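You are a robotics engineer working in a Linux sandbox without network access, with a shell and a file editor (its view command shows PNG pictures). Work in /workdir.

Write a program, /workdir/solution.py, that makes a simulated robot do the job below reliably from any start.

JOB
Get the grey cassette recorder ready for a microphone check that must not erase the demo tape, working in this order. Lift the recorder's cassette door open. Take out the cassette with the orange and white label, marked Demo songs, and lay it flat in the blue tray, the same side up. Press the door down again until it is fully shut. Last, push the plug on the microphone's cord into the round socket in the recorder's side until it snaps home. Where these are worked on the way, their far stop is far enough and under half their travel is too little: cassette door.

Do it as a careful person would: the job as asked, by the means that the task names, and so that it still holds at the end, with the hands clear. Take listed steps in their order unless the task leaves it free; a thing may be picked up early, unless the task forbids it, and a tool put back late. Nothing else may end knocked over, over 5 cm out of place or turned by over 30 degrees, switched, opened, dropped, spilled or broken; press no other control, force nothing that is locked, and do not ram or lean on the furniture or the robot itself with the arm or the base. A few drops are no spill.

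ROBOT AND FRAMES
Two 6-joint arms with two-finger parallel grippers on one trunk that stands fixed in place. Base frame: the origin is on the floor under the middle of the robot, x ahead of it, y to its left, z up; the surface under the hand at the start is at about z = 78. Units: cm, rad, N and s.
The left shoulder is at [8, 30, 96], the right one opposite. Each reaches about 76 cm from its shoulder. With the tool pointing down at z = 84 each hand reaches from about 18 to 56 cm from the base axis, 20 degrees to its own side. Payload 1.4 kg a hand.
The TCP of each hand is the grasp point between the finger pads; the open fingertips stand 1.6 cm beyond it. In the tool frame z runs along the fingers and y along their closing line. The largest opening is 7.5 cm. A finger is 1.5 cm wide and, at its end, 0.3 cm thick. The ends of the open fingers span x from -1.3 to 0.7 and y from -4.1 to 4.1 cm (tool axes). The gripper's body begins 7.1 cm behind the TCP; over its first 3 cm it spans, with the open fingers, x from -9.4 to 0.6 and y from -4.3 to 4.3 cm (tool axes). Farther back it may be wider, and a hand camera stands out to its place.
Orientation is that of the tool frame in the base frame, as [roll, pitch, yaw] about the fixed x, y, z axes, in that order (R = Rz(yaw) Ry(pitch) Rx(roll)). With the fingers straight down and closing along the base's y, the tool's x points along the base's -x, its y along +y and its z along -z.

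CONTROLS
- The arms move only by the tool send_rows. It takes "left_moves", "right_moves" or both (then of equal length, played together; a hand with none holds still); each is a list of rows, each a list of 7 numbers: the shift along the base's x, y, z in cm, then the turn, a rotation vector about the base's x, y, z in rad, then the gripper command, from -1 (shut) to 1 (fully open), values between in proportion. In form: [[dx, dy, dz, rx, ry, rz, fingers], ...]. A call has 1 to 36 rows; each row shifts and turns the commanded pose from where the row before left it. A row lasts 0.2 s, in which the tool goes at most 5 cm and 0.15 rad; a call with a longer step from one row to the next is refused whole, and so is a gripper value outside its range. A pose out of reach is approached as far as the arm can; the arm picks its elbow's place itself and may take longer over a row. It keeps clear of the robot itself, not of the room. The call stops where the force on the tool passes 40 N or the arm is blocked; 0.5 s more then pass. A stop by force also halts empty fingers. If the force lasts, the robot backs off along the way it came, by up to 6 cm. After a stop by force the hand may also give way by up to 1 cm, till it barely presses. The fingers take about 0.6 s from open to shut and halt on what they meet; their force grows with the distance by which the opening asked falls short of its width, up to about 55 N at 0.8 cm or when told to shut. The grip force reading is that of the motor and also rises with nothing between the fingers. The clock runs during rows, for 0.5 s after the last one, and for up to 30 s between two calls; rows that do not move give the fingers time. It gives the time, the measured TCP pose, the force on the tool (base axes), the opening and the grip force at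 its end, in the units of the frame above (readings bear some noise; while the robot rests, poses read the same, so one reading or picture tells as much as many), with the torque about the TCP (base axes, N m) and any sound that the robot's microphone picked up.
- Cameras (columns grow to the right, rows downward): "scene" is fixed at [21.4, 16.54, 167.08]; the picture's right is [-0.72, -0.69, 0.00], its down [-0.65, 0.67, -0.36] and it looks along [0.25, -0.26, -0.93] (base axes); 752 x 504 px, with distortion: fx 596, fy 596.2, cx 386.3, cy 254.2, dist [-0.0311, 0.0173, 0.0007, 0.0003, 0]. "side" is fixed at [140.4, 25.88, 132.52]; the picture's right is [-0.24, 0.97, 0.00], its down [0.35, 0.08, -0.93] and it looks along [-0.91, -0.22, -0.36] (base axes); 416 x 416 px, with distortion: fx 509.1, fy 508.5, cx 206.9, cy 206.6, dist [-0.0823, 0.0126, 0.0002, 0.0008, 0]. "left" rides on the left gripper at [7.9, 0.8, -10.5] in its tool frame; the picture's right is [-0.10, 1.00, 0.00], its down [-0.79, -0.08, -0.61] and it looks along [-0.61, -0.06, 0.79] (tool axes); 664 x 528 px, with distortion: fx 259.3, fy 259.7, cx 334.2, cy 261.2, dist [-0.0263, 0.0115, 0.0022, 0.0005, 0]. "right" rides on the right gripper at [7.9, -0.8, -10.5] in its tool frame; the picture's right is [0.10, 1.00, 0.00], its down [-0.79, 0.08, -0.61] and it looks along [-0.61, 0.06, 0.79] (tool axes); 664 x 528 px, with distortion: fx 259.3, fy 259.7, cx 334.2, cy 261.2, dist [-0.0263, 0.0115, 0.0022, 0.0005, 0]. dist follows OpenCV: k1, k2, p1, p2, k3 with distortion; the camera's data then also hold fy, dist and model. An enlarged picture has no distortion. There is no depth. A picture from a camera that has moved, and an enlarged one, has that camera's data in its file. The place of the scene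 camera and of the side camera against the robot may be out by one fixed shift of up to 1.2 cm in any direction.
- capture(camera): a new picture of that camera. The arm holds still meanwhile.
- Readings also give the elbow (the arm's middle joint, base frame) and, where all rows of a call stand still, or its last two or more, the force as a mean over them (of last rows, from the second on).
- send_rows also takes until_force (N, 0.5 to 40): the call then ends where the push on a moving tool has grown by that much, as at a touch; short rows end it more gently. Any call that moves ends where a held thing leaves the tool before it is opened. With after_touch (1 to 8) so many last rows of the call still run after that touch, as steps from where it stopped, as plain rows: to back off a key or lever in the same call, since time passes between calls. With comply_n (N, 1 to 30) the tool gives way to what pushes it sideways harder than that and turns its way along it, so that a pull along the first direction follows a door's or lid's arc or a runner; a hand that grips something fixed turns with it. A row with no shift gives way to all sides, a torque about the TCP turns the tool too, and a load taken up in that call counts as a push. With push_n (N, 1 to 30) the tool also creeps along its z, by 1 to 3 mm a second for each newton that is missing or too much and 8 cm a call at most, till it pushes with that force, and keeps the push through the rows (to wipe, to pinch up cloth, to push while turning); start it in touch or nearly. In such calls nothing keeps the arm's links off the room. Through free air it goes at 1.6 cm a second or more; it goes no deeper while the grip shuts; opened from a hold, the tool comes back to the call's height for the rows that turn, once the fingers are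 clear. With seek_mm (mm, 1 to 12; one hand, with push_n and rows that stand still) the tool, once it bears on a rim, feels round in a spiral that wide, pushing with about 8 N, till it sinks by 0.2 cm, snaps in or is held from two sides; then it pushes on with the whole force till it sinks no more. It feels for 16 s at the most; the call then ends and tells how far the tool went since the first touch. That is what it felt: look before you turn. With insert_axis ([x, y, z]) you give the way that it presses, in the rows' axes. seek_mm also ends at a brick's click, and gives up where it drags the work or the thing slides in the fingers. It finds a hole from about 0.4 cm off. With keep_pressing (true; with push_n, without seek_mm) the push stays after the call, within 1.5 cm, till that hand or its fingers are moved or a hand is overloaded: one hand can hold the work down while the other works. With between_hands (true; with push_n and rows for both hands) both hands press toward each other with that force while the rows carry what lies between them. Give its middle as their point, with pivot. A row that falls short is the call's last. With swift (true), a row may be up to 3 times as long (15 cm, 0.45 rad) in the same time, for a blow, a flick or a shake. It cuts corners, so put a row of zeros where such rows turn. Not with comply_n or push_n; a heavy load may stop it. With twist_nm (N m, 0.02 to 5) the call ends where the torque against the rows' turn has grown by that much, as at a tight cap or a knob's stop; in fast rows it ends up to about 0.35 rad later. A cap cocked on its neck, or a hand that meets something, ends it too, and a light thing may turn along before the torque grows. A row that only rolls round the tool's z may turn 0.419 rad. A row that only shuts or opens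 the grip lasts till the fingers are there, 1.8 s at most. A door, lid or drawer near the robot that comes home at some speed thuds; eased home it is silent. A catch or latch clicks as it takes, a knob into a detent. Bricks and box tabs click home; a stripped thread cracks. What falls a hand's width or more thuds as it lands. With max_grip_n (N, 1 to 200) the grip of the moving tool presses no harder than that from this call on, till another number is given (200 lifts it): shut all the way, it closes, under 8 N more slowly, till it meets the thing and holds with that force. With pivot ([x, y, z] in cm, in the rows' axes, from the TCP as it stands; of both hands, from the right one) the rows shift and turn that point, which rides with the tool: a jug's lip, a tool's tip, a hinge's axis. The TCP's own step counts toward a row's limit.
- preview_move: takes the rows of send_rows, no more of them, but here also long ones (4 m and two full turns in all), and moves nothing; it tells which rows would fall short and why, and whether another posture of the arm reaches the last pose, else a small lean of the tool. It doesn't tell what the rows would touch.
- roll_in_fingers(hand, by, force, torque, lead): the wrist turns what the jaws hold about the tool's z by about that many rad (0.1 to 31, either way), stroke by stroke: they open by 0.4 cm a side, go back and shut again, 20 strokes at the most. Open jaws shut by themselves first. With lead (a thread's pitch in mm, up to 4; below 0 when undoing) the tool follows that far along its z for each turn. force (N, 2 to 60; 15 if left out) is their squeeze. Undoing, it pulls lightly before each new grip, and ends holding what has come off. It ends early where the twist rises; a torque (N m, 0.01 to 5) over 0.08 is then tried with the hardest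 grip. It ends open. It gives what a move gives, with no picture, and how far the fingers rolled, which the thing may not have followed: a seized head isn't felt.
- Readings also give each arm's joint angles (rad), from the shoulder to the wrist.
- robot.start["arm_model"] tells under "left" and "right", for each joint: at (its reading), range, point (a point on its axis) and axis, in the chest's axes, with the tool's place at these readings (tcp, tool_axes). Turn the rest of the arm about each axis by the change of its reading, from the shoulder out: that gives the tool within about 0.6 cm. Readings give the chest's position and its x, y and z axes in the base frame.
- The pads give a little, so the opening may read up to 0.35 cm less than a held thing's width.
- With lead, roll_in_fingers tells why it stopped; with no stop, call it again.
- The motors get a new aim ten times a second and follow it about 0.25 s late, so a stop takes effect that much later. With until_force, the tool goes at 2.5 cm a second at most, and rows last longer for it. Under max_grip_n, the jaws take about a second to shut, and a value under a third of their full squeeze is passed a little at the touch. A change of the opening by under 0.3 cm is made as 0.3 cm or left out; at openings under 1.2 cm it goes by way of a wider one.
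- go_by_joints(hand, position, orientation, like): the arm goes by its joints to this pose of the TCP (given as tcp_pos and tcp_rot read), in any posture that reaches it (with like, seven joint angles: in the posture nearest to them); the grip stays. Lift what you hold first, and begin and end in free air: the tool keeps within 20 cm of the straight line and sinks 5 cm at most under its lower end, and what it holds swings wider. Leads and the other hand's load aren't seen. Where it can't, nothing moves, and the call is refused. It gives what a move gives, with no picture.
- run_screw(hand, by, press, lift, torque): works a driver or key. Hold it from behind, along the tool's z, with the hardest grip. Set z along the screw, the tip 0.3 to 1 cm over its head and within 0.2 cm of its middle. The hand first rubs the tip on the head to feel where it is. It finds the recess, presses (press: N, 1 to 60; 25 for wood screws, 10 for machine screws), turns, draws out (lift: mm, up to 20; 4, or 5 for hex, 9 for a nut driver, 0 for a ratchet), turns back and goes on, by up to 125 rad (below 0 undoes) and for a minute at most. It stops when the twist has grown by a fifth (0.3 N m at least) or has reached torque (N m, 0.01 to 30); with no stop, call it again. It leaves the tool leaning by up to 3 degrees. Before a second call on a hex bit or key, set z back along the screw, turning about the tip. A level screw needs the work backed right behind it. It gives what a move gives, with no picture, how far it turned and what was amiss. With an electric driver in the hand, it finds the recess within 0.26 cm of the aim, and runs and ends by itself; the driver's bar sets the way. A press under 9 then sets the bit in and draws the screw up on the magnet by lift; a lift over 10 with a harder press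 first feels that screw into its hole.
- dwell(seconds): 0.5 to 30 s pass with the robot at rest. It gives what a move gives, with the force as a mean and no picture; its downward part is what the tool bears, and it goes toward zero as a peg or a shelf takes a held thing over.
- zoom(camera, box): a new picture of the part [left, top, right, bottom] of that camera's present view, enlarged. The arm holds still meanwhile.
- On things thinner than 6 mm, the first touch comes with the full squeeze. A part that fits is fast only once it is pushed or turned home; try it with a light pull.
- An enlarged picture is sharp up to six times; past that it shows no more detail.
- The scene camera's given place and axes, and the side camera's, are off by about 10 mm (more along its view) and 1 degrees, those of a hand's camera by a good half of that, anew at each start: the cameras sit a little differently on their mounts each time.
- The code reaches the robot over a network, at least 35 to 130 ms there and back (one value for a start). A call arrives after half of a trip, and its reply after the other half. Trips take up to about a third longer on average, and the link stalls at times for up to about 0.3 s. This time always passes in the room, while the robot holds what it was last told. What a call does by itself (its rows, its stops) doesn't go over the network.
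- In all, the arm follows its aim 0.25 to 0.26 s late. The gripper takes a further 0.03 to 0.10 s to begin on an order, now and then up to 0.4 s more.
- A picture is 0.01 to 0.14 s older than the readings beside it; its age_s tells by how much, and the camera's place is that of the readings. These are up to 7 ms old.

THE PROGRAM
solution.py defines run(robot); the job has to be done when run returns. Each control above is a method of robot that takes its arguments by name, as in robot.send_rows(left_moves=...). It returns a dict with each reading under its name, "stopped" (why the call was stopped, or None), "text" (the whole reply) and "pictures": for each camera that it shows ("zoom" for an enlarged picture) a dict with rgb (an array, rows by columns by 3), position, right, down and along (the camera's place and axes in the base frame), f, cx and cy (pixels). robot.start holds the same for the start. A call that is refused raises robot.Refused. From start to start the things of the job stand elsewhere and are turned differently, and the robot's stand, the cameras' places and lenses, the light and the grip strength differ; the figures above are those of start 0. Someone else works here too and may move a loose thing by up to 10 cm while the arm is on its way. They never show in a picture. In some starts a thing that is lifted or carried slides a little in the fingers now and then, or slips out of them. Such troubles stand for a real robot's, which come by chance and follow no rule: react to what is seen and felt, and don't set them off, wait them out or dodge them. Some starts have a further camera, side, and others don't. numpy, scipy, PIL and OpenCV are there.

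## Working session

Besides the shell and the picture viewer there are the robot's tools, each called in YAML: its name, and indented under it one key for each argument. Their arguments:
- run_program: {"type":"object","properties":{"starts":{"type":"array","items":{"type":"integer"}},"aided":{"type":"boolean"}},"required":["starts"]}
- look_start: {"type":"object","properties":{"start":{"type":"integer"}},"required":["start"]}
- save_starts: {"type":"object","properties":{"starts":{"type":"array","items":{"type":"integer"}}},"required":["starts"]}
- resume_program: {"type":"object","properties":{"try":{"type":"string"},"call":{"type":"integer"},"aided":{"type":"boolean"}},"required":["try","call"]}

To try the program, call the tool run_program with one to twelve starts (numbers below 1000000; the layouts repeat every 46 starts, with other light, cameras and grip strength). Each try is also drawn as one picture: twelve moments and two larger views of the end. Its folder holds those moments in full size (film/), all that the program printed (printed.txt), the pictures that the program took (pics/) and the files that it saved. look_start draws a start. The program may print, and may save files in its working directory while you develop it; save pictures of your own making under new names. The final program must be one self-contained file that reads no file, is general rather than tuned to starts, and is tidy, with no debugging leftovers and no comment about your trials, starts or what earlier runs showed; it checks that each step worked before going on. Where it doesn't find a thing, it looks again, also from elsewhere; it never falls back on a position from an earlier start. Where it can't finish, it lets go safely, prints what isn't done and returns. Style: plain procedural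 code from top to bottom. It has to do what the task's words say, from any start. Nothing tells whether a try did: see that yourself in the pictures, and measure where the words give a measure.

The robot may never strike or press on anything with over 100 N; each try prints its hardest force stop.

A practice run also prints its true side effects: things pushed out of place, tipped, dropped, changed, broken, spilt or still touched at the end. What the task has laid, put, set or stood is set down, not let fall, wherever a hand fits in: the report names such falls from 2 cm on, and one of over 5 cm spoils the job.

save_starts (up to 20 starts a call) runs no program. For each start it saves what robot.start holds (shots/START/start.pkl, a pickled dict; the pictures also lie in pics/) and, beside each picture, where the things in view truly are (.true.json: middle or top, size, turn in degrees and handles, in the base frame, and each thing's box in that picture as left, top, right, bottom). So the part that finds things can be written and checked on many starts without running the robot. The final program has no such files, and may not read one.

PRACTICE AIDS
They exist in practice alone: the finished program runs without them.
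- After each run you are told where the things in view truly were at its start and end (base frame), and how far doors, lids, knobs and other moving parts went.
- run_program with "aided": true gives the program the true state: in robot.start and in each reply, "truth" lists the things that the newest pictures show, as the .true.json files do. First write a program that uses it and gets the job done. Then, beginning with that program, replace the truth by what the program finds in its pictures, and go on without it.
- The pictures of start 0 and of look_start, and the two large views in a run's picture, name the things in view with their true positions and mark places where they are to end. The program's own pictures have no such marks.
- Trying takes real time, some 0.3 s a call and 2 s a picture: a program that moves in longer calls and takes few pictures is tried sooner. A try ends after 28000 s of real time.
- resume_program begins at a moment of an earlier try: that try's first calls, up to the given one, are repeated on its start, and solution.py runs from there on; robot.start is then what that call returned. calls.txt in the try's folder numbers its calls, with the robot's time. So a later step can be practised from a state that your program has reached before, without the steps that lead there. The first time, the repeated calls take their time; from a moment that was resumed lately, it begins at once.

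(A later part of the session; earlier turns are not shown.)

```bash
cd /workdir && cat p4_job.py; cat dbg.py build.sh final.sh sm.py t20.py
```

```text
# ---------------------------------------------------------------- the cassette

def holds(hand, cassette, backs, leans=(0.0,)):
    """The ways in which a hand can hold the cassette by its long sides at this pose, back from
    its middle: each with its awkwardness, the fingers' tilt, back, and the tool's pose on the cassette."""
    found = []
    for end, back, lean, tilt in product((0, np.pi), backs, leans, radians(np.arange(15, 66, 5))):
        grip = frame(rotvec=(0, 0, end)) @ frame((0, 0, 3.2 * abs(lean)), (lean, 0, 0))
        grip = grip @ tool_pose((-back, 0, -0.3), 0, tilt)
        knob = apply(inv(cassette @ grip) @ things["recorder"], KNOB)
        spare = margin(hand, cassette @ grip)
        if spare > 0.8 and (abs(abs(knob[1]) - 3.7) > 1.5 or np.hypot(knob[0], knob[2] - 1) > 2.2):
            found.append((tilt + 0.05 * back + 3 * abs(lean) + 0.15 * max(4 - spare, 0), tilt, back, grip))
    return found


def release_hold(options, tilt):
    """The best hold for setting down a cassette that was gripped at tilt, with its awkwardness.
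    The two tilts may differ, as the cassette pivots in the fingers when it lands."""
    return min(((cost + 1.5 * abs(other - tilt), grip) for cost, other, _, grip in options),
               key=lambda option: option[0], default=(np.inf, None))


def plan_pick(source, target):
    """The easiest pick from which the cassette can be set down at the target: awkwardness, hand and hold."""
    best = np.inf, None, None
    for hand, back in product(arms, (2.0, 3.3)):
        picks = holds(hand, source, [back])
        releases = holds(hand, target, [back], LEANS) if picks else []
        for cost, tilt, _, grip in picks:
            best = min(best, (cost + release_hold(releases, tilt)[0], hand, grip), key=lambda plan: plan[0])
    return best


def holding(hand, name):
    return arms[hand]["grip"] == -1 and abs(now[hand + "_width"] - GRIPPED[name]) < 0.35


def hover_pose(hand, pose):
    """Far enough above a pose for the camera to see the recorder well."""
    return above(hand, pose, max(DESK + 10 - apply(pose, TIP)[2], 7))


def pick_cassette(robot, hand, grip, widest=6.65):
    """Close the fingers on the cassette. Tells whether they hold it."""
    reach_out(robot, hand, hover_pose(hand, things["cassette"] @ grip), OPENING)
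    if not sight(robot, hand, "cassette") or lies_in_well() and door_is_shut():
        return False
    pose = things["cassette"] @ grip
    if margin(hand, pose) < 0:
        return False
    move(robot, hand, raised(pose, 2.5), 0.4)
    if home_in(robot, hand, "cassette") and glide(robot, hand, pose, DOWN) < 0.35:
        set_grip(robot, hand, 0, 25)
        note("gripped")
        if 5.95 < now[hand + "_width"] < widest:
            return True
        set_grip(robot, hand, OPENING)
    del things["cassette"]
    rise(robot, hand, 5)
    return False


def check_hold(view, hand, grip):
    """The tool's pose on the held cassette as the view shows it; the cassette is then hidden in that view."""
    pose = hand_pose(hand) @ inv(grip)
    pivot = pose @ frame(grip[:3, 3])
    seen, support = fit(view, CASSETTE, pose, pivot, (0.4, 0.08, 0.15, 0.015, 0.1, 0.015), search=1000)
    note("cassette held", view, seen, support, gap(np.eye(4), inv(pose) @ seen))
    pose = seen if support > 0.6 else pose
    hide(view, apply(pose, list(product((-5.1, 5.1), (-3.3, 3.3), (-0.5, 0.5)))))
    return inv(pose) @ hand_pose(hand)


def landing(hand, grip, target):
    """The tool's pose to set the cassette, held so, down at the target, or None."""
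    back = -apply(grip, TIP)[0] * np.sign(grip[0, 2])
    release = release_hold(holds(hand, target, [back], LEANS), np.arccos(-grip[2, 2]))[1]
    return None if release is None else target @ release


def set_down(robot, hand, pose, within=np.inf):
    """Lower what the hand holds until it rests, and let go. Tells whether it did:
    the hand keeps hold if it comes to rest more than within above the pose."""
    height = glide(robot, hand, raised(pose, 0.5), DOWN, push=4.0) + 0.5     # firm enough to pivot it level
    if height < 0.6:
        height = glide(robot, hand, raised(pose, -0.4), DOWN, push=1.0) - 0.4
    if height < within:
        set_grip(robot, hand, now[hand + "_width"] + 0.6)
    rise(robot, hand, 3)
    return height < within


def in_tray():
    """The pose of a cassette that lies in the middle of the tray."""
    return things["tray"] @ frame((0, 0, 0.7))


def deliver(robot, hand, grip, target, height, to_tray):
    """Carry the held cassette over the target, and watch it and the tray while setting it down.
    Returns the pose at which it was let go, or None."""
    for _ in range(3):
        pose = landing(hand, grip, target)
        if pose is None or not holding(hand, "cassette"):
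            break
        travel(robot, hand, above(hand, pose, 6), height)
        if not holding(hand, "cassette"):
            break
        view = take_view(robot, hand)
        grip = check_hold(view, hand, grip)
        if to_tray:
            if not recognise(robot, view, "tray"):
                break
            moved, target = norm(gap(target, in_tray())[:2]) > 3, in_tray()
            pose = landing(hand, grip, target)
            if moved or pose is None:
                continue
        move(robot, hand, raised(pose, 3.2), 0.4, pace=1.5)
        if not holding(hand, "cassette"):
            break
        view = take_view(robot, hand)
        grip = check_hold(view, hand, grip)
        pose = landing(hand, grip, target)
        if pose is None or to_tray and not home_in(robot, hand, "tray", view):
            continue
        if set_down(robot, hand, pose, within=0.9):
            return target
    return None


def carry_cassette(robot, target, to_tray):
    """One attempt to bring the cassette to the target pose. If it can't go there, it is put back."""
    _, hand, grip = plan_pick(things["cassette"], target)
    note("plan", None, None, None, hand, None if grip is None else np.degrees(np.arccos(-grip[2, 2])))
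    if hand is None:
        turn_cassette(robot)
    elif pick_cassette(robot, hand, grip):
        start = hand_pose(hand)
        height = 8.5 if crosses_recorder(things.pop("cassette"), target) else 5.0
        rise(robot, hand, 3)
        laid = deliver(robot, hand, grip, target, height, to_tray)
        if laid is not None:
            things["cassette"] = laid
            move(robot, hand, above(hand, hand_pose(hand), 7))
            view = look(robot, hand)
            for name in ("cassette", "tray") if to_tray else ("cassette",):
                recognise(robot, view, name)
        elif holding(hand, "cassette"):
            note("PUTBACK")
            travel(robot, hand, raised(start, 2.5), height)
            set_down(robot, hand, start)
        else: note("LOST")


def crosses_recorder(source, target):
    """Whether the straight way between two poses comes near the recorder."""
    way = apply(inv(things["recorder"]), np.linspace(source[:3, 3], target[:3, 3], 20))
    return ((np.abs(way[:, 0]) < 12.5) & (np.abs(way[:, 1]) < 17)).any()


def turn_cassette(robot):
    """Where no hand can line up with the cassette, grip it askew and turn it on the spot."""
    start, best = things["cassette"], (0.5, None)
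    for hand, end, skew, tilt in product(arms, (0, np.pi), np.arange(-0.28, 0.29, 0.07), radians([35, 45, 55, 60, 65])):
        grip = frame(rotvec=(0, 0, end)) @ frame((-2.5, 0, 0), (0, 0, skew)) @ tool_pose((0.5, 0, -0.3), 0, tilt)
        turned = start @ frame(rotvec=(0, 0, 0.55 * np.sign(skew)))
        spare = min(margin(hand, start @ grip), margin(hand, turned @ grip), 2.5)
        if abs(skew) > 0.03 and spare > 0.5:
            best = max(best, (spare + 2 - 7 * abs(skew), (hand, grip, skew)), key=lambda plan: plan[0])
    if best[1] is None:
        raise Unfinished("the cassette lies out of reach")
    hand, grip, skew = best[1]
    note("turn", None, None, None, hand, skew, np.degrees(np.arccos(-grip[2, 2])), best[0])
    if pick_cassette(robot, hand, grip, widest=7.25):
        start, held = things.pop("cassette"), hand_pose(hand)
        for share in (0.33, 0.67, 1.0):
            turn = start @ frame((0, 0, 0.3), (0, 0, 0.55 * share * np.sign(skew))) @ inv(start)
            move(robot, hand, turn @ held, 0.5, pace=1.0)
        set_down(robot, hand, raised(turn @ held, -0.3))


def lies_in_well():
    x, y, z = apply(inv(things["recorder"]), things["cassette"][:3, 3])
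    return abs(x) < 2 and abs(y + 2) < 2 and z < 5.1


def lies_on_recorder():
    return things["cassette"][2, 3] > DESK + 3.5 and not lies_in_well()


def lies_in_tray():
    pose = inv(in_tray()) @ things["cassette"]
    note("in tray", None, None, None, gap(np.eye(4), pose))
    corners = apply(pose, list(product((-5, 5), (-3.2, 3.2), [0])))
    return (np.abs(corners) < (6.7, 4.4, 0.7)).all()


def parking_place(robot):
    go_home(robot)
    spots, room = free_spots(take_view(robot, "scene"))
    worth = np.minimum(room, 2.5) - 0.1 * norm(spots - things["recorder"][:3, 3] + [12, 6, 0], axis=1)
    for spot in spots[np.argsort(-worth)]:
        place = frame(spot + [0, 0, 0.45])
        if all(release_hold(holds(hand, place, [2.0]), radians(60))[0] < np.inf for hand in arms):
            return place
    raise Unfinished("there is no free place on the desk for the cassette")


def clear_door(robot):
    """Set the cassette aside if it lies on the recorder; one that can't be seen lies under the door."""
    if not seek(robot, "cassette"):
        return True
    if lies_on_recorder():
        carry_cassette(robot, parking_place(robot), to_tray=False)
    return "cassette" in things and not lies_on_recorder()


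def stow_cassette(robot):
    locate(robot, "tray")
    locate(robot, "cassette")
    if not lies_in_tray():
        carry_cassette(robot, in_tray(), to_tray=True)
    return "cassette" in things and "tray" in things and lies_in_tray()


# ---------------------------------------------------------------- the door

def lever_pose(angle, spot, width):
    """The right hand, rolled so that its lower finger lies flat, with that finger's corner at a spot of the door."""
    tilt = np.interp(angle, radians([8, 45]), radians([56, 75]))
    return tool_pose(apply(door_pose(angle), spot), yaw_of(things["recorder"]) + radians(26), tilt, radians(70),
                     np.add(TIP, (0, -width / 2, 0)))


def measure_door(robot, hand):
    """Take the door's angle from the hand's camera and, with the hand away, from above."""
    views = [look(robot, hand, 0.6)]
    go_home(robot)
    views.append(enlarged(robot, take_view(robot, "scene"), apply(things["recorder"], (0, -2, 8)), 12))
    things["door"] = find_door_angle(views)
    for view in views: note("door", view, door_pose(things["door"]))


def lift_tab(robot):
    """Slip a fingertip under the door's tab from the side, and lift the door ajar. Tells whether it got there."""
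    beside, under = lever_pose(0, (-3.2, -6.8, 5.0), 3.0), lever_pose(0, (-1.3, -6.55, 5.1), 3.0)
    move(robot, "right", raised(beside, 1.9), 0.3)
    look(robot, "right", 0.3)
    move(robot, "right", raised(beside, 1.6), 0.3)
    level = glide(robot, "right", beside, DOWN, push=1.3)      # the fingertip finds the recorder's top by touch
    if level > 0.6 or glide(robot, "right", raised(under, level), things["recorder"][:3, 0], push=1.5) > 1.2:
        move(robot, "right", raised(beside, 0.6), 0.5)
        rise(robot, "right", 5)
        return False
    creep(robot, "right", lever_pose(radians(7), (-1.2, -6.5, 5.55), 3.0), UP, push=5.0)     # until the catch gives
    for angle in radians([17, 25, 35]):
        move(robot, "right", lever_pose(angle, (-1.0, -6.55, 5.55), 3.0), 0.35, pace=1.0)
    move(robot, "right", lever_pose(radians(30), (-2.5, -9.0, 5.5), 3.0), pace=1.0)
    things["door"] = radians(35)
    return True


def open_door(robot):
    """Lift the door by its tab; then reach under it with shut fingers and swing it up to its stop."""
    sweep = [(20, -8.5), (20, -4.6), (35, -4.6), (50, -4.0), (65, -3.5), (78, -3.5), (90, -3.5), (99, -3.5)]
    sweep = [lever_pose(radians(angle), (-3.0, y, 5.55), 0.3) for angle, y in sweep]
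    reach_out(robot, "right", above("right", lever_pose(0, (-3.0, -6.85, 5.38), 3.0), 6), 3.0)
    if not look(robot, "right")["placed"]:
        return False
    if min(reach_margin("right", pose) for pose in sweep) < -0.5:
        raise Unfinished("the door is out of reach")
    if things["door"] > radians(32) or lift_tab(robot):
        set_grip(robot, "right", 0.3)
        for pose in sweep:
            if not move(robot, "right", pose, 0.5, pace=1.0) and now["stopped"]:
                break
            note("sweep", None, None, None, gap(hand_pose("right"), pose))
        things["door"] = radians(99)
        shift(robot, "right", things["recorder"][:3, :3] @ (0, -4, 0), pace=1.0)
        shift(robot, "right", things["recorder"][:3, :3] @ (-6, -2, 1))
    measure_door(robot, "right")
    return things["door"] > radians(88)


def shut_door(robot):
    """Sweep the door down with the shut fingers of the left hand, and press it home."""
    spot, heading = np.array([-3.5, -4.2, 6.0]), yaw_of(things["recorder"]) - radians(35)
    for tilt in radians([45, 50, 55, 60, 65]):
        pushing = lambda angle: tool_pose(apply(door_pose(angle), spot), heading, tilt)
        if min(reach_margin("left", pushing(angle)) for angle in (0, 0.5, 1.0)) > 3:
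            break
    behind = frame((0, 2, 0)) @ pushing(radians(100))
    reach_out(robot, "left", frame((-5, 3, 3)) @ behind, 0.3)
    if not look(robot, "left")["placed"]:
        return False
    move(robot, "left", behind)
    for angle in radians([90, 70, 50, 30, 14]):
        move(robot, "left", pushing(angle), 0.6, pace=1.0)
    things["door"] = 0.0
    glide(robot, "left", raised(pushing(0), -1.0), DOWN, push=1.5)
    shift(robot, "left", 1.5 * UP)
    arms["left"]["grip"] = 1.0
    move(robot, "left", above("left", pushing(0), 8))
    measure_door(robot, "left")
    return door_is_shut()


# ---------------------------------------------------------------- the plug

def socket_pose(grip, depth):
    """The left tool's pose with the pin's tip this deep in the socket, rolled about the pin towards the shoulder."""
    return things["recorder"] @ frame(SOCKET) @ frame((depth - 4.3, 0, 0), (-0.6, 0, 0)) @ grip


def pick_plug(robot, grip):
    """Take the plug by its barrel and lift it. Tells whether the left hand holds it."""
    if margin("left", things["plug"] @ grip) < 0:
        raise Unfinished("the plug is out of reach")
    reach_out(robot, "left", hover_pose("left", things["plug"] @ grip), OPENING)
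    if not sight(robot, "left", "plug"):
        return False
    pose = things["plug"] @ grip
    arms["left"]["grip"] = 0.0
    move(robot, "left", raised(pose, 2.5), 0.4)
    view = enlarged(robot, take_view(robot, "left"), apply(things["plug"], (1, 0, 0)), 4.5)
    if home_in(robot, "left", "plug", view) and glide(robot, "left", pose, DOWN) < 0.3:
        set_grip(robot, "left", 0)
    rise(robot, "left", 2.5)
    return holding("left", "plug")


def hold_recorder(robot):
    """Press the recorder on the desk by its shut door with the right hand. Tells whether it does."""
    poses = [things["recorder"] @ tool_pose((x, -4.3, 6.0), radians(50), tilt, radians(20))
             for x, tilt in product((0.5, -2, -4), radians([50, 57, 64]))]
    pose = max(poses, key=lambda option: min(margin("right", option), 2.5))
    arms["right"].update(out=True, grip=1.0)
    travel(robot, "right", above("right", pose, 7))
    if not look(robot, "right")["placed"]:
        return False
    arms["right"]["grip"] = -1.0
    for push in (5.5, 4.3, 3.0):       # an arm that leads too far counts as blocked and stops pressing
        move(robot, "right", raised(pose, 1.5), 0.5)
        left = creep(robot, "right", raised(pose, -2.0), DOWN, push, force=15)
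        if not now["stopped"]:
            break
    note("pressing", None, None, None, gap(hand_pose("right"), pose), lead("right"))
    return 0.7 < left < 2.7 and not now["stopped"]


def aim_pin(robot, grip):
    """Before the socket, see where the hole and the pin truly are. Returns the tool's pose on the plug, or None."""
    peep = socket_pose(grip, -2.2) @ frame((0, 0.3, 0))      # from here the hole shows between the fingers
    move(robot, "left", peep, 0.25, pace=1.5)
    hole = things["recorder"] @ frame(SOCKET)
    view = enlarged(robot, take_view(robot, "left"), hole[:3, 3], 3.0)
    seen, support = fit(view, socket_outline, things["recorder"], hole, (0.1, 0.35, 0.35, 0.02, 0, 0), search=1000)
    note("socket", view, seen, support, gap(hole, seen @ frame(SOCKET)))
    if support < 0.3:
        return None
    correct_hand("left", view, things["recorder"] @ inv(seen))
    plug = hand_pose("left") @ inv(grip)
    seen, support = fit(view, pin_outline, plug, plug, (0.15, 0.05, 0.1, 0, 0.08, 0.03), search=1000)
    note("pin", view, seen, support, gap(np.eye(4), inv(plug) @ seen))
    return inv(seen) @ hand_pose("left") if support > 0.25 else grip


def push_plug_home(robot, grip):
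    """Tells whether the plug snapped in or holds against a light pull; else it is drawn out again.
    The firm push is aimed down and towards the recorder's middle, so that the recorder doesn't slew."""
    way, aside = things["recorder"][:3, 0], things["recorder"][:3, :3] @ (0, 0.15, -0.06)
    if glide(robot, "left", socket_pose(grip, 1.2), way, push=1.5) < 0.5:
        creep(robot, "left", socket_pose(grip, 2.5), way, push=0.3, aside=0)
        creep(robot, "left", socket_pose(grip, 4.7), way, push=6.0, aside=aside)
        home = snapped()
        ease_off(robot, "left")
        if home:
            return True
    return glide(robot, "left", socket_pose(grip, -1.5), -way, push=3.0) > 3.3


def plug_in(robot):
    locate(robot, "plug")
    grip, home = tool_pose((-0.3, 0, -0.42), 0, radians(35)), False
    if pick_plug(robot, grip):
        move(robot, "left", raised(socket_pose(grip, -3), 5))
        held = hold_recorder(robot)
        for _ in range(2):
            if home or not held or not holding("left", "plug"):
                break
            move(robot, "left", raised(socket_pose(grip, -3), 5))
            look(robot, "left", 0.6)
            aimed = aim_pin(robot, grip)
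            home = aimed is not None and push_plug_home(robot, aimed)
        ease_off(robot, "right")
        rise(robot, "right", 6)
        go_home(robot, ["right"])
        if not home and holding("left", "plug"):
            move(robot, "left", raised(things["plug"] @ grip, 2.0), 0.4, pace=1.5)
            glide(robot, "left", things["plug"] @ grip, DOWN)
    things.pop("plug", None)
    if arms["left"]["grip"] < 0.5:
        set_grip(robot, "left", 4.0)
        rise(robot, "left", 7)
    return home and is_plugged_in(robot)


def is_plugged_in(robot):
    """Whether the barrel's rear end shows where it does when the plug is home."""
    set_grip(robot, "left", OPENING)
    home = things["recorder"] @ frame(SOCKET) @ frame((-1.8, 0, 0))
    view = enlarged(robot, look(robot, "left", 0.6), home[:3, 3], 4.5)
    seen, support = fit(view, lambda view, pose: rod_outline(view, PLUG_REAR, pose), home, home,
                        (0.5, 0.15, 0.1, 0, 0.02, 0.03), search=400)
    note("plug home", view, seen, support, gap(home, seen))
    return support > 0.2 and (inv(home) @ seen)[0, 3] > -0.6


# ---------------------------------------------------------------- the job

def take_bearings(robot):
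    """Let each hand see the recorder, which ties its readings to the other cameras."""
    for hand in arms:
        for offset in ((0, -2), (-6, 3)):
            if not arms[hand]["placed"]:
                look_out(robot, hand, offset)
    return all(arm["placed"] for arm in arms.values())


def let_go(robot):
    """Set down whatever a hand still holds, and take the hands away."""
    for hand in arms:
        if arms[hand]["grip"] == -1 and now[hand + "_width"] > 0.7:
            set_down(robot, hand, raised(hand_pose(hand), DESK - apply(hand_pose(hand), TIP)[2]))
    go_home(robot)


def run(robot):
    steps = [(take_bearings, 3, "find the recorder"),
             (clear_door, 8, "clear the door"),
             (open_door, 5, "open the door"),
             (stow_cassette, 8, "lay the cassette in the tray"),
             (shut_door, 5, "shut the door"),
             (plug_in, 4, "plug the microphone in")]
    now.update(robot.start)
    things.clear()
    things.update({"scene camera": np.eye(4), "door": 0.0})
    for hand in SHOULDERS:
        arms[hand] = {"shift": np.zeros(3), "turn": np.eye(3), "mount": np.eye(4), "grip": 1.0,
                      "command": read_pose(hand), "out": False, "placed": False}
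    try:
        for hand in arms:
            calibrate_camera(robot, hand)
        survey_recorder(robot)
        while steps:
            step, attempts, _ = steps[0]
            for _ in range(attempts):
                note("STEP " + steps[0][2])
                if step(robot):
                    break
                survey_recorder(robot)
            else:
                raise Unfinished(f"{attempts} attempts failed")
            del steps[0]
    except (Unfinished, robot.Refused) as trouble:
        print(f"Stopped: {trouble}. Not done: " + ", ".join(name for *_, name in steps) + ".")
    let_go(robot)


import pickle
LOG = []
def note(tag, view=None, pose=None, support=None, *more):
    entry = dict(tag=tag, pose=pose, support=support, more=more, now={k: v for k, v in now.items() if k != "pictures"},
                 arms=pickle.loads(pickle.dumps(arms)), things=pickle.loads(pickle.dumps(things)))
    if view is not None:
        entry["view"] = {k: (v.astype(np.uint8) if k == "image" else v) for k, v in view.items() if isinstance(k, str) and k != "linear"}
    with open("log.pkl", "ab") as file:
        pickle.dump(entry, file)


def snap(robot, cam, spot, r, tag):
    if cam != "side":
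        note(tag, enlarged(robot, take_view(robot, cam), np.array(spot, float), r))


def heard(reply):
    extra = [l for l in reply["text"].split("\n") if not l.startswith(("left", "right", "chest", "t:", "stops so")) and l.strip()]
    if extra:
        note("TEXT", None, None, None, " / ".join(extra)[:300], [k for k in reply if not k.startswith(("left", "right", "chest")) and k not in ("t", "text", "pictures", "stopped")])


def Trace(t):
    return {"trace": np.array(t), "by": __import__("inspect").stack()[2].function + "/" + __import__("inspect").stack()[3].function}
#!/bin/bash
cd /workdir; cat p0_head.py p1_vision.py p2_motion.py p3_look.py p4_job.py dbg.py "$@" > solution.py; python3 -m pyflakes solution.py 2>/dev/null; python3 -c "import ast;ast.parse(open('solution.py').read())"
#!/bin/bash
# builds solution.py without the development notes
cd /workdir; cat p0_head.py p1_vision.py p2_motion.py p3_look.py p4_job.py | grep -vE '^\s*(note\(|heard\(|trace\b|else: note\(|for view in views: note\()' | python3 -c "
import sys,re
s=re.sub(r'\n{4,}','\n\n\n',sys.stdin.read()).rstrip()+'\n'
open('solution.py','w').write(s)"
python3 -c "import ast;ast.parse(open('solution.py').read())"; grep -nE 'note\(|heard\(|trace|snap\(' solution.py; awk 'length>120{print FILENAME": "FNR": "length}' solution.py; wc -l solution.py
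from lg import *
import os
for d in sorted(glob.glob(f'runs/{sys.argv[1]}*')):
    L=entries(os.path.basename(d)+'/..'*0) if False else None
    f=open(d+'/log.pkl','rb');L=[]
    while True:
        try: L.append(pickle.load(f))
        except EOFError: break
    o=[];low={}
    for i,e in enumerate(L):
        t=e['tag'];m=e['more']
        if t.startswith('STEP'): o.append(f'|{i}:'+t.split()[1])
        elif t=='MISS': o.append(f'{i}:MISS{m[0][0]}{norm(m[1][:3]):.1f}')
        elif t=='TEXT':
            s=e['now'].get('heard') or m[0][:60]
            o.append(f'{i}:{s}'+(str(np.round(e['now']['left_contact_force']).astype(int)) if s=='snap' else ''))
        elif t=='angle': o.append(f'door{m[0]}')
        elif t=='plan': o.append(f'{m[0]}{m[1] and round(m[1])}')
        elif t=='pressing': o.append(f"press{e['now']['right_contact_force'][2]:.0f}N")
        elif t=='in tray' and norm(m[0][:3])<3: o.append('tray'+str(m[0][:3].round(1)))
        elif t=='cassette held' and (norm(m[0][:3])>.3 or norm(m[0][3:])>.05): o.append(f'{i}:SLID{fm(m[0])}')
        elif t.upper()==t or t.startswith('!'): o.append(f'{i}:{t}')
        if e['support'] is not None and t!='angle':
            k=t+('@s' if e.get('view',{}).get('camera')=='scene' else '')
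            low[k]=min(low.get(k,(9,0)),(round(float(e['support']),2),i))
    print(os.path.basename(d),' '.join(o),open(d+'/printed.txt').read().strip()[-200:])
    if '-s' in sys.argv: print('    ',' '.join(f'{k}={v[0]}({v[1]})' for k,v in low.items()))
from lg import *
for d in sorted(glob.glob('runs/019*')+glob.glob('runs/020*')+glob.glob('runs/026*')+sum([glob.glob(f'runs/{a}*') for a in sys.argv[1:]],[])):
    f=open(d+'/log.pkl','rb');L=[]
    while True:
        try: e=pickle.load(f);e.pop('view',None);L.append(e)
        except EOFError: break
    k=[i for i,e in enumerate(L) if e['tag']=='pressing']
    if not k: continue
    for e in L[k[0]:]:
        if e['tag']=='creep' and e['more'][1][0]>2:
            n=e['now'];print(d[5:],int(e['things']['recorder'][0,3]),fm(e['more'][0]),fm(e['more'][1]),np.round(n['left_contact_force']),np.round(n['right_contact_force']),n.get('heard'))
```

run_program:
  starts: [18,19,20,14]

```text
start 18: the program ran to its end; ended at 373 s after 359 calls; force stops 0; side effects: none; picture: runs/031_start18/film.png
truly, at the start (base frame, cm): cassette door middle [59.0, 12.6, 83.8], turned to -0.0 degrees (shut 0.0, open 100.0); cassette tape middle [59.2, 12.0, 84.5], turned 92.0 degrees; blue battery tray middle [51.5, -16.4, 78.7], turned -110.0 degrees; microphone plug middle [42.2, 15.1, 78.6], turned -100.0 degrees; recorder microphone socket middle [51.5, 12.0, 80.4], turned -90.0 degrees; microphone cord middle [40.6, 34.4, 79.0]; cassette recorder middle [59.0, 15.0, 80.5], turned 0.0 degrees; recorder mains cord middle [65.9, 29.1, 81.5]; usb stick middle [65.6, -31.0, 78.4], turned 90.0 degrees; usb stick middle [65.6, -27.5, 78.4], turned 90.0 degrees; recorder record button middle [53.9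, 4.4, 83.2], slid to -0.0 (shut 0.0, open 0.3); recorder play button middle [57.3, 4.4, 83.2], slid to -0.0 (shut 0.0, open 0.3); rechargeable battery middle [69.0, -22.0, 78.7], turned -180.0 degrees; rechargeable battery middle [69.0, -18.0, 78.7], turned -180.0 degrees; recorder rewind button middle [60.7, 4.4, 83.2], slid to -0.0 (shut 0.0, open 0.3); recorder volume knob middle [64.2, 7.0, 83.7], turned to 135.0 degrees (shut 0.0, open 270.0)
truly, at the end (base frame, cm): cassette door middle [59.0, 12.6, 83.8], turned to -0.0 degrees (shut 0.0, open 100.0); cassette tape middle [51.5, -16.6, 78.8], turned -113.0 degrees; blue battery tray middle [51.6, -16.5, 78.7], turned -111.0 degrees; microphone plug middle [49.5, 12.0, 80.4], turned -90.0 degrees; recorder microphone socket middle [51.5, 12.0, 80.4], turned -90.0 degrees; microphone cord middle [46.5, 29.9, 78.7]; cassette recorder middle [59.0, 15.0, 80.5], turned 0.0 degrees; recorder mains cord middle [65.9, 29.1, 81.5]; usb stick middle [65.6, -31.0, 78.4], turned 90.0 degrees; recorder record button middle [53.9, 4.4, 83.2], slid to -0.0 (shut 0.0, open 0.3); usb stick middle [65.6, -27.5, 78.4], turned 90.0 degrees; recorder play button middle [57.3, 4.4, 83.2], slid to -0.0 (shut 0.0, open 0.3); recorder rewind button middle [60.7, 4.4, 83.2], slid to -0.0 (shut 0.0, open 0.3); recorder volume knob middle [64.2, 7.0, 83.7], turned to 135.0 degrees (shut 0.0, open 270.0); rechargeable battery middle [69.0, -22.0, 78.7], turned -180.0 degrees; metronome winding key middle [71.5, 47.9, 83.0], turned to -0.0 degrees (shut 0.0, open 360.0)
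truly, parts that move: cassette door turns from 0 (shut) to 100 (open) degrees: -0 at the start, -0 to 98.4 on the way, -0 at the end; recorder record button slides from 0 (shut) to 3 (open) mm: -0 at the start, -0 to -0 on the way, -0 at the end; recorder play button slides from 0 (shut) to 3 (open) mm: -0 at the start, -0 to -0 on the way, -0 at the end; recorder rewind button slides from 0 (shut) to 3 (open) mm: -0 at the start, -0 to -0 on the way, -0 at the end; recorder volume knob turns from 0 (shut) to 270 (open) degrees: 135 at the start, 135 to 135 on the way, 135 at the end; tempo weight slides from 0 (shut) to 85 (open) mm: 40 at the start, 40 to 40 on the way, 40 at the end; recorder stop button slides from 0 (shut) to 3 (open) mm: -0 at the start, -0 to -0 on the way, -0 at the end; metronome winding key turns from 0 (shut) to 360 (open) degrees: -0 at the start, -0 to -0 on the way, -0 at the end

start 19: the program ran to its end; ended at 396 s after 380 calls; force stops 0; side effects: none; picture: runs/031_start19/film.png
truly, at the start (base frame, cm): cassette door middle [64.0, 7.6, 83.8], turned to -0.0 degrees (shut 0.0, open 100.0); cassette tape middle [66.3, 7.9, 84.5], turned -72.0 degrees; blue battery tray middle [59.5, -15.2, 78.7], turned 148.0 degrees; microphone plug middle [47.2, 10.1, 78.6], turned -100.0 degrees; recorder microphone socket middle [56.5, 7.0, 80.4], turned -90.0 degrees; microphone cord middle [45.6, 29.4, 79.0]; microphone middle [58.6, 52.8, 79.9], turned 145.0 degrees; usb stick middle [70.6, -32.5, 78.4], turned 90.0 degrees; cassette recorder middle [64.0, 10.0, 80.5], turned 0.0 degrees; recorder mains cord middle [70.9, 24.1, 81.5]; usb stick middle [70.6, -36.0, 78.4], turned 90.0 degrees; tempo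 weight middle [70.4, 46.7, 92.2], slid to 4.0 (shut 0.0, open 8.5); recorder record button middle [58.9, -0.6, 83.2], slid to -0.0 (shut 0.0, open 0.3); rechargeable battery middle [74.0, -27.0, 78.7], turned -180.0 degrees; rechargeable battery middle [74.0, -23.0, 78.7], turned -180.0 degrees; metronome pendulum middle [70.3, 49.8, 82.1], turned to 16.8 degrees (shut -36.0, open 36.0)
truly, at the end (base frame, cm): cassette door middle [64.0, 7.6, 83.8], turned to -0.0 degrees (shut 0.0, open 100.0); cassette tape middle [59.6, -15.3, 78.8], turned -32.0 degrees; blue battery tray middle [59.4, -15.3, 78.7], turned 148.0 degrees; microphone plug middle [54.5, 7.0, 80.4], turned -90.0 degrees; recorder microphone socket middle [56.5, 7.0, 80.4], turned -90.0 degrees; microphone cord middle [51.4, 24.9, 78.7]; microphone middle [62.2, 50.0, 79.9], turned -89.0 degrees; usb stick middle [70.6, -36.0, 78.4], turned 90.0 degrees; usb stick middle [70.6, -32.5, 78.4], turned 90.0 degrees; recorder mains cord middle [71.0, 24.2, 81.5]; cassette recorder middle [64.0, 10.0, 80.5], turned 0.0 degrees; rechargeable battery middle [74.0, -27.0, 78.7], turned -180.0 degrees; recorder record button middle [58.9, -0.6, 83.2], slid to -0.0 (shut 0.0, open 0.3); rechargeable battery middle [74.0, -23.0, 78.7], turned -180.0 degrees; rechargeable battery middle [74.0, -20.0, 78.7], turned -180.0 degrees; wooden metronome middle [75.1, 49.9, 88.7], turned -84.0 degrees
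truly, parts that move: cassette door turns from 0 (shut) to 100 (open) degrees: -0 at the start, -0 to 96.7 on the way, -0 at the end; tempo weight slides from 0 (shut) to 85 (open) mm: 40 at the start, 40 to 40 on the way, 40 at the end; recorder record button slides from 0 (shut) to 3 (open) mm: -0 at the start, -0 to -0 on the way, -0 at the end; metronome pendulum turns from -36 (shut) to 36 (open) degrees: 16.8 at the start, 16.8 to 16.8 on the way, 16.8 at the end; recorder play button slides from 0 (shut) to 3 (open) mm: -0 at the start, -0 to -0 on the way, -0 at the end; recorder rewind button slides from 0 (shut) to 3 (open) mm: -0 at the start, -0 to -0 on the way, -0 at the end; recorder volume knob turns from 0 (shut) to 270 (open) degrees: 135 at the start, 135 to 135 on the way, 135 at the end; recorder stop button slides from 0 (shut) to 3 (open) mm: -0 at the start, -0 to -0 on the way, -0 at the end
Stopped: the plug is nowhere to be seen. Not done: plug the microphone in.

start 20: the program ran to its end; ended at 651 s after 669 calls; force stops 1, the hardest at 40 N; side effects: none; picture: runs/031_start20/film.png
truly, at the start (base frame, cm): cassette door middle [69.0, 2.6, 83.8], turned to -0.0 degrees (shut 0.0, open 100.0); cassette tape middle [69.8, 2.8, 84.5], turned -9.0 degrees; blue battery tray middle [56.8, -17.1, 78.7], turned 48.0 degrees; microphone plug middle [52.2, 5.1, 78.6], turned -100.0 degrees; recorder microphone socket middle [61.5, 2.0, 80.4], turned -90.0 degrees; microphone cord middle [50.6, 24.4, 79.0]; microphone middle [63.6, 47.8, 79.9], turned 145.0 degrees; recorder record button middle [63.9, -5.6, 83.2], slid to -0.0 (shut 0.0, open 0.3); recorder play button middle [67.3, -5.6, 83.2], slid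 to -0.0 (shut 0.0, open 0.3); tempo weight middle [75.4, 41.7, 92.2], slid to 4.0 (shut 0.0, open 8.5); usb stick middle [75.6, -37.5, 78.4], turned 90.0 degrees; recorder mains cord middle [75.9, 19.1, 81.5]; usb stick middle [75.6, -41.0, 78.4], turned 90.0 degrees; metronome pendulum middle [75.3, 44.8, 82.1], turned to 16.8 degrees (shut -36.0, open 36.0); cassette recorder middle [69.0, 5.0, 80.5], turned 0.0 degrees; recorder rewind button middle [70.7, -5.6, 83.2], slid to -0.0 (shut 0.0, open 0.3)
truly, at the end (base frame, cm): cassette door middle [71.0, 2.6, 83.8], turned to -0.0 degrees (shut 0.0, open 100.0); cassette tape middle [56.9, -16.8, 78.8], turned 46.0 degrees; blue battery tray middle [56.5, -17.1, 78.7], turned 48.0 degrees; microphone plug middle [53.8, 5.1, 78.6], turned -79.0 degrees; recorder microphone socket middle [63.6, 1.5, 80.4], turned -86.0 degrees; microphone cord middle [54.0, 21.1, 78.6]; microphone middle [67.1, 45.1, 79.9], turned -131.0 degrees; tempo weight middle [75.4, 41.7, 92.2], slid to 4.0 (shut 0.0, open 8.5); metronome catch middle [73.4, 43.4, 81.5], slid to 1.59 (shut 0.0, open 1.6); usb stick middle [75.6, -37.5, 78.4], turned 90.0 degrees; usb stick middle [75.6, -41.0, 78.4], turned 90.0 degrees; metronome pendulum middle [75.3, 44.8, 82.1], turned to 16.8 degrees (shut -36.0, open 36.0); recorder mains cord middle [76.5, 19.4, 81.5]; rechargeable battery middle [79.0, -32.0, 78.7], turned -180.0 degrees; recorder record button middle [66.5, -5.9, 83.2], slid to -0.0 (shut 0.0, open 0.3); rechargeable battery middle [79.0, -28.0, 78.7], turned -180.0 degrees
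truly, parts that move: cassette door turns from 0 (shut) to 100 (open) degrees: -0 at the start, -0 to 97.2 on the way, -0 at the end; recorder record button slides from 0 (shut) to 3 (open) mm: -0 at the start, -0 to -0 on the way, -0 at the end; recorder play button slides from 0 (shut) to 3 (open) mm: -0 at the start, -0 to -0 on the way, -0 at the end; tempo weight slides from 0 (shut) to 85 (open) mm: 40 at the start, 40 to 40 on the way, 40 at the end; metronome pendulum turns from -36 (shut) to 36 (open) degrees: 16.8 at the start, 16.8 to 16.8 on the way, 16.8 at the end; recorder rewind button slides from 0 (shut) to 3 (open) mm: -0 at the start, -0 to -0 on the way, -0 at the end; recorder volume knob turns from 0 (shut) to 270 (open) degrees: 135 at the start, 135 to 135 on the way, 135 at the end; recorder stop button slides from 0 (shut) to 3 (open) mm: -0 at the start, -0 to -0 on the way, -0 at the end
Stopped: 4 attempts failed. Not done: plug the microphone in.

start 14: the program ran to its end; ended at 348 s after 351 calls; force stops 0; side effects: none; picture: runs/031_start14/film.png
truly, at the start (base frame, cm): cassette door middle [69.0, 2.6, 83.8], turned to -0.0 degrees (shut 0.0, open 100.0); cassette tape middle [68.9, 1.4, 84.5], turned 152.0 degrees; blue battery tray middle [56.5, -24.2, 78.7], turned 17.0 degrees; microphone plug middle [52.2, 5.1, 78.6], turned -100.0 degrees; recorder microphone socket middle [61.5, 2.0, 80.4], turned -90.0 degrees; microphone cord middle [50.6, 24.4, 79.0]; microphone middle [63.6, 47.8, 79.9], turned 145.0 degrees; recorder record button middle [63.9, -5.6, 83.2], slid to -0.0 (shut 0.0, open 0.3); recorder play button middle [67.3, -5.6, 83.2], slid to -0.0 (shut 0.0, open 0.3); tempo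 weight middle [75.4, 41.7, 92.2], slid to 4.0 (shut 0.0, open 8.5); usb stick middle [75.6, -37.5, 78.4], turned 90.0 degrees; recorder mains cord middle [75.9, 19.1, 81.5]; usb stick middle [75.6, -41.0, 78.4], turned 90.0 degrees; metronome pendulum middle [75.3, 44.8, 82.1], turned to 16.8 degrees (shut -36.0, open 36.0); cassette recorder middle [69.0, 5.0, 80.5], turned 0.0 degrees; recorder rewind button middle [70.7, -5.6, 83.2], slid to -0.0 (shut 0.0, open 0.3)
truly, at the end (base frame, cm): cassette door middle [69.0, 2.6, 83.8], turned to -0.0 degrees (shut 0.0, open 100.0); cassette tape middle [56.8, -23.9, 78.8], turned -163.0 degrees; blue battery tray middle [56.2, -24.1, 78.7], turned 17.0 degrees; microphone plug middle [59.5, 2.0, 80.4], turned -90.0 degrees; recorder microphone socket middle [61.5, 2.0, 80.4], turned -90.0 degrees; microphone cord middle [56.5, 19.9, 78.7]; recorder record button middle [63.9, -5.6, 83.2], slid to -0.0 (shut 0.0, open 0.3); recorder play button middle [67.3, -5.6, 83.2], slid to -0.0 (shut 0.0, open 0.3); usb stick middle [75.6, -37.5, 78.4], turned 90.0 degrees; metronome pendulum middle [75.3, 44.8, 82.1], turned to 16.8 degrees (shut -36.0, open 36.0); usb stick middle [75.6, -41.0, 78.4], turned 90.0 degrees; recorder rewind button middle [70.7, -5.6, 83.2], slid to -0.0 (shut 0.0, open 0.3)
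truly, parts that move: cassette door turns from 0 (shut) to 100 (open) degrees: -0 at the start, -0 to 97.8 on the way, -0 at the end; recorder record button slides from 0 (shut) to 3 (open) mm: -0 at the start, -0 to -0 on the way, -0 at the end; recorder play button slides from 0 (shut) to 3 (open) mm: -0 at the start, -0 to -0 on the way, -0 at the end; tempo weight slides from 0 (shut) to 85 (open) mm: 40 at the start, 40 to 40 on the way, 40 at the end; metronome pendulum turns from -36 (shut) to 36 (open) degrees: 16.8 at the start, 16.8 to 16.8 on the way, 16.8 at the end; recorder rewind button slides from 0 (shut) to 3 (open) mm: -0 at the start, -0 to -0 on the way, -0 at the end; recorder volume knob turns from 0 (shut) to 270 (open) degrees: 135 at the start, 135 to 135 on the way, 135 at the end; recorder stop button slides from 0 (shut) to 3 (open) mm: -0 at the start, -0 to -0 on the way, -0 at the end
```

```bash
cd /workdir && python3 sm.py 031 -s; python3 t20.py 031 | grep 031; cat lg.py
```

```text
031_start14 |3:find |6:clear left50 |22:open door98 |40:lay right30 tray[0.5 0.  0.1] |59:shut 61:click door0 |67:plug press7N 81:snap[-21   8  12] 
     fingers=0.84(0) recorder@s=0.7(2) look=0.47(55) cassette@s=0.21(7) cassette=0.65(56) cassette near=0.65(13) cassette held=0.67(16) tray@s=0.84(41) tray=0.75(50) tray near=0.7(52) plug@s=0.68(68) plug=0.73(70) plug near=0.64(71) socket=0.48(77) pin=0.38(78) plug home=0.32(84)
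031_start18 |3:find |6:clear left45 16:SLID[ 0.26  0.   -0.28] [-0.2 -0.2  0.5] |22:open door100 |40:lay right15 tray[ 0.1 -0.   0.1] |59:shut 61:click door0 |67:plug press7N 81:snap[-19   6  12] 
     fingers=0.81(0) recorder@s=0.7(2) look=0.38(55) cassette@s=0.23(7) cassette=0.72(45) cassette near=0.79(13) cassette held=0.63(16) tray@s=0.85(41) tray=0.78(50) tray near=0.65(52) plug@s=0.67(68) plug=0.73(70) plug near=0.62(71) socket=0.41(77) pin=0.35(78) plug home=0.32(84)
031_start19 |3:find |6:clear left65 |12:clear left65 |25:open door97 |43:lay right30 |51:lay right30 tray[0.1 0.1 0.1] |70:shut 72:click door0 |78:plug press6N 92:snap[-24   6  15] |97:plug Stopped: the plug is nowhere to be seen. Not done: plug the microphone in.
     fingers=0.82(0) recorder@s=0.69(2) look=0.48(9) cassette@s=0.8(7) cassette=0.73(67) cassette near=0.23(49) cassette held=0.37(19) tray@s=0.87(44) tray=0.77(61) tray near=0.69(63) plug@s=0.46(98) plug=0.11(102) plug near=0.58(82) socket=0.37(88) pin=0.31(89) plug home=0.19(95)
031_start20 |3:find |6:clear left60 17:SLID[-0.17 -0.01  0.19] [ 0.2 -4.5  0. ] |22:open door83 |41:open door83 |56:open door100 |70:lay right30 tray[-0.5  0.   0.1] |89:shut 91:click door0 |97:plug press7N |112:plug |118:plug press7N 132:stopped in row 1 (left hand): the force on the tool passed i 142:MISSr1.3 |145:plug Stopped: 4 attempts failed. Not done: plug the microphone in.
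     fingers=0.83(1) recorder@s=0.74(2) look=0.49(85) cassette@s=0.13(7) cassette=0.75(86) cassette near=0.52(13) cassette held=0.48(16) tray@s=0.92(71) tray=0.78(80) tray near=0.69(82) plug@s=0.68(98) plug=0.67(115) plug near=0.42(149) socket=0.23(109) pin=0.35(129)
031_start14 69 [ 1.54 -0.39  0.4 ] [ 0.5 -1.5  1.4] [ 4.2   2.08 -0.74] [ 6.3 -4.8  4. ] [-21.   8.  12.] [ 0. -0.  6.] snap
031_start18 59 [ 1.79 -0.19  0.39] [ 1.1 -1.4  1.1] [ 3.69  1.67 -0.67] [ 4.8 -6.9  5.7] [-19.   6.  12.] [-2. -2.  6.] snap
031_start19 64 [ 1.39 -0.16  0.03] [ 0.8 -1.5  1.1] [ 4.32  2.28 -1.38] [ 5.1 -8.2  6.4] [-24.   6.  15.] [ 0. -1.  7.] snap
031_start20 67 [-0.1   0.33  0.17] [ 0.7 -0.   0.7] [ 3.23  3.14 -1.33] [ 4.  -5.4  6.1] [-23.   4.   8.] [ 1.  0. -1.] None
from dev import *
def entries(run):
    f=open(sorted(glob.glob(f'runs/{run}*/**/log.pkl',recursive=True))[0],'rb');L=[]
    while True:
        try: e=pickle.load(f)
        except EOFError: return L
        if 'view' in e: e['view']['image']=e['view']['image'].astype(np.float32)
        L.append(e)
def fm(x):
    if isinstance(x,np.ndarray) and x.shape==(6,): return f'{x[:3]} {np.degrees(x[3:]).round(1)}'
    if isinstance(x,np.ndarray) and x.shape==(4,4): return f'{x[:3,3]} y{np.degrees(yaw_of(x)):.1f}'
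    if isinstance(x,(float,np.floating)): return f'{x:.2f}'
    if isinstance(x,dict) and 'trace' in x: return x['by']+(' '+' '.join(f'{m*100:.0f}/{f:.0f}' for a,m,f in x['trace']) if '-t' in sys.argv else '')
    return str(x)
def line(i,e):
    n=e['now'];h=e.get('view',{}).get('camera','')
    fs=' '.join(f"{k[0]}:{n[k+'_width']:.2f}{n[k+'_contact_force']}" for k in('left','right') if '-f' in sys.argv)
    return f"{i} t{n['t']} {e['tag']} {h} "+' '.join(fm(x) for x in (e['pose'],e['support'],*e['more']) if x is not None)+f" {fs} {n.get('stopped') or ''}"
def picture(i,e):
    v=e['view'];t=e['tag'].split()[0];P=e['pose'];it=[]
    M={'cassette':CASSETTE,'tray':TRAY,'plug':plug_outline,'look':RECORDER+DOOR,'recorder':RECORDER+DOOR,'door':DOOR,'socket':socket_outline,'pin':plug_outline}
    if P is not None and '-n' not in sys.argv:
        if t in M: it=[(M[t],P,(0,255,0))]
        if t=='fingers': it=[(lambda *_:finger_outline(e['now'][v['camera']+'_width']),P,(0,255,0))]
    if '-n' in sys.argv: v['free'][:]=1
    return draw(v,it,text=f"{i} {e['tag']}")
if __name__=='__main__':
    L=entries(sys.argv[1]);a=[x for x in sys.argv[2:] if x[0]!='-']
    if not a or ':' in a[0]:
        lo,hi=[int(x) if x else None for x in (a[0] if a else ':').split(':')]
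        for i,e in list(enumerate(L))[lo:hi]: print(line(i,e))
    else: grid([picture(int(i),L[int(i)]) for i in a],2,'v/d.png')
```

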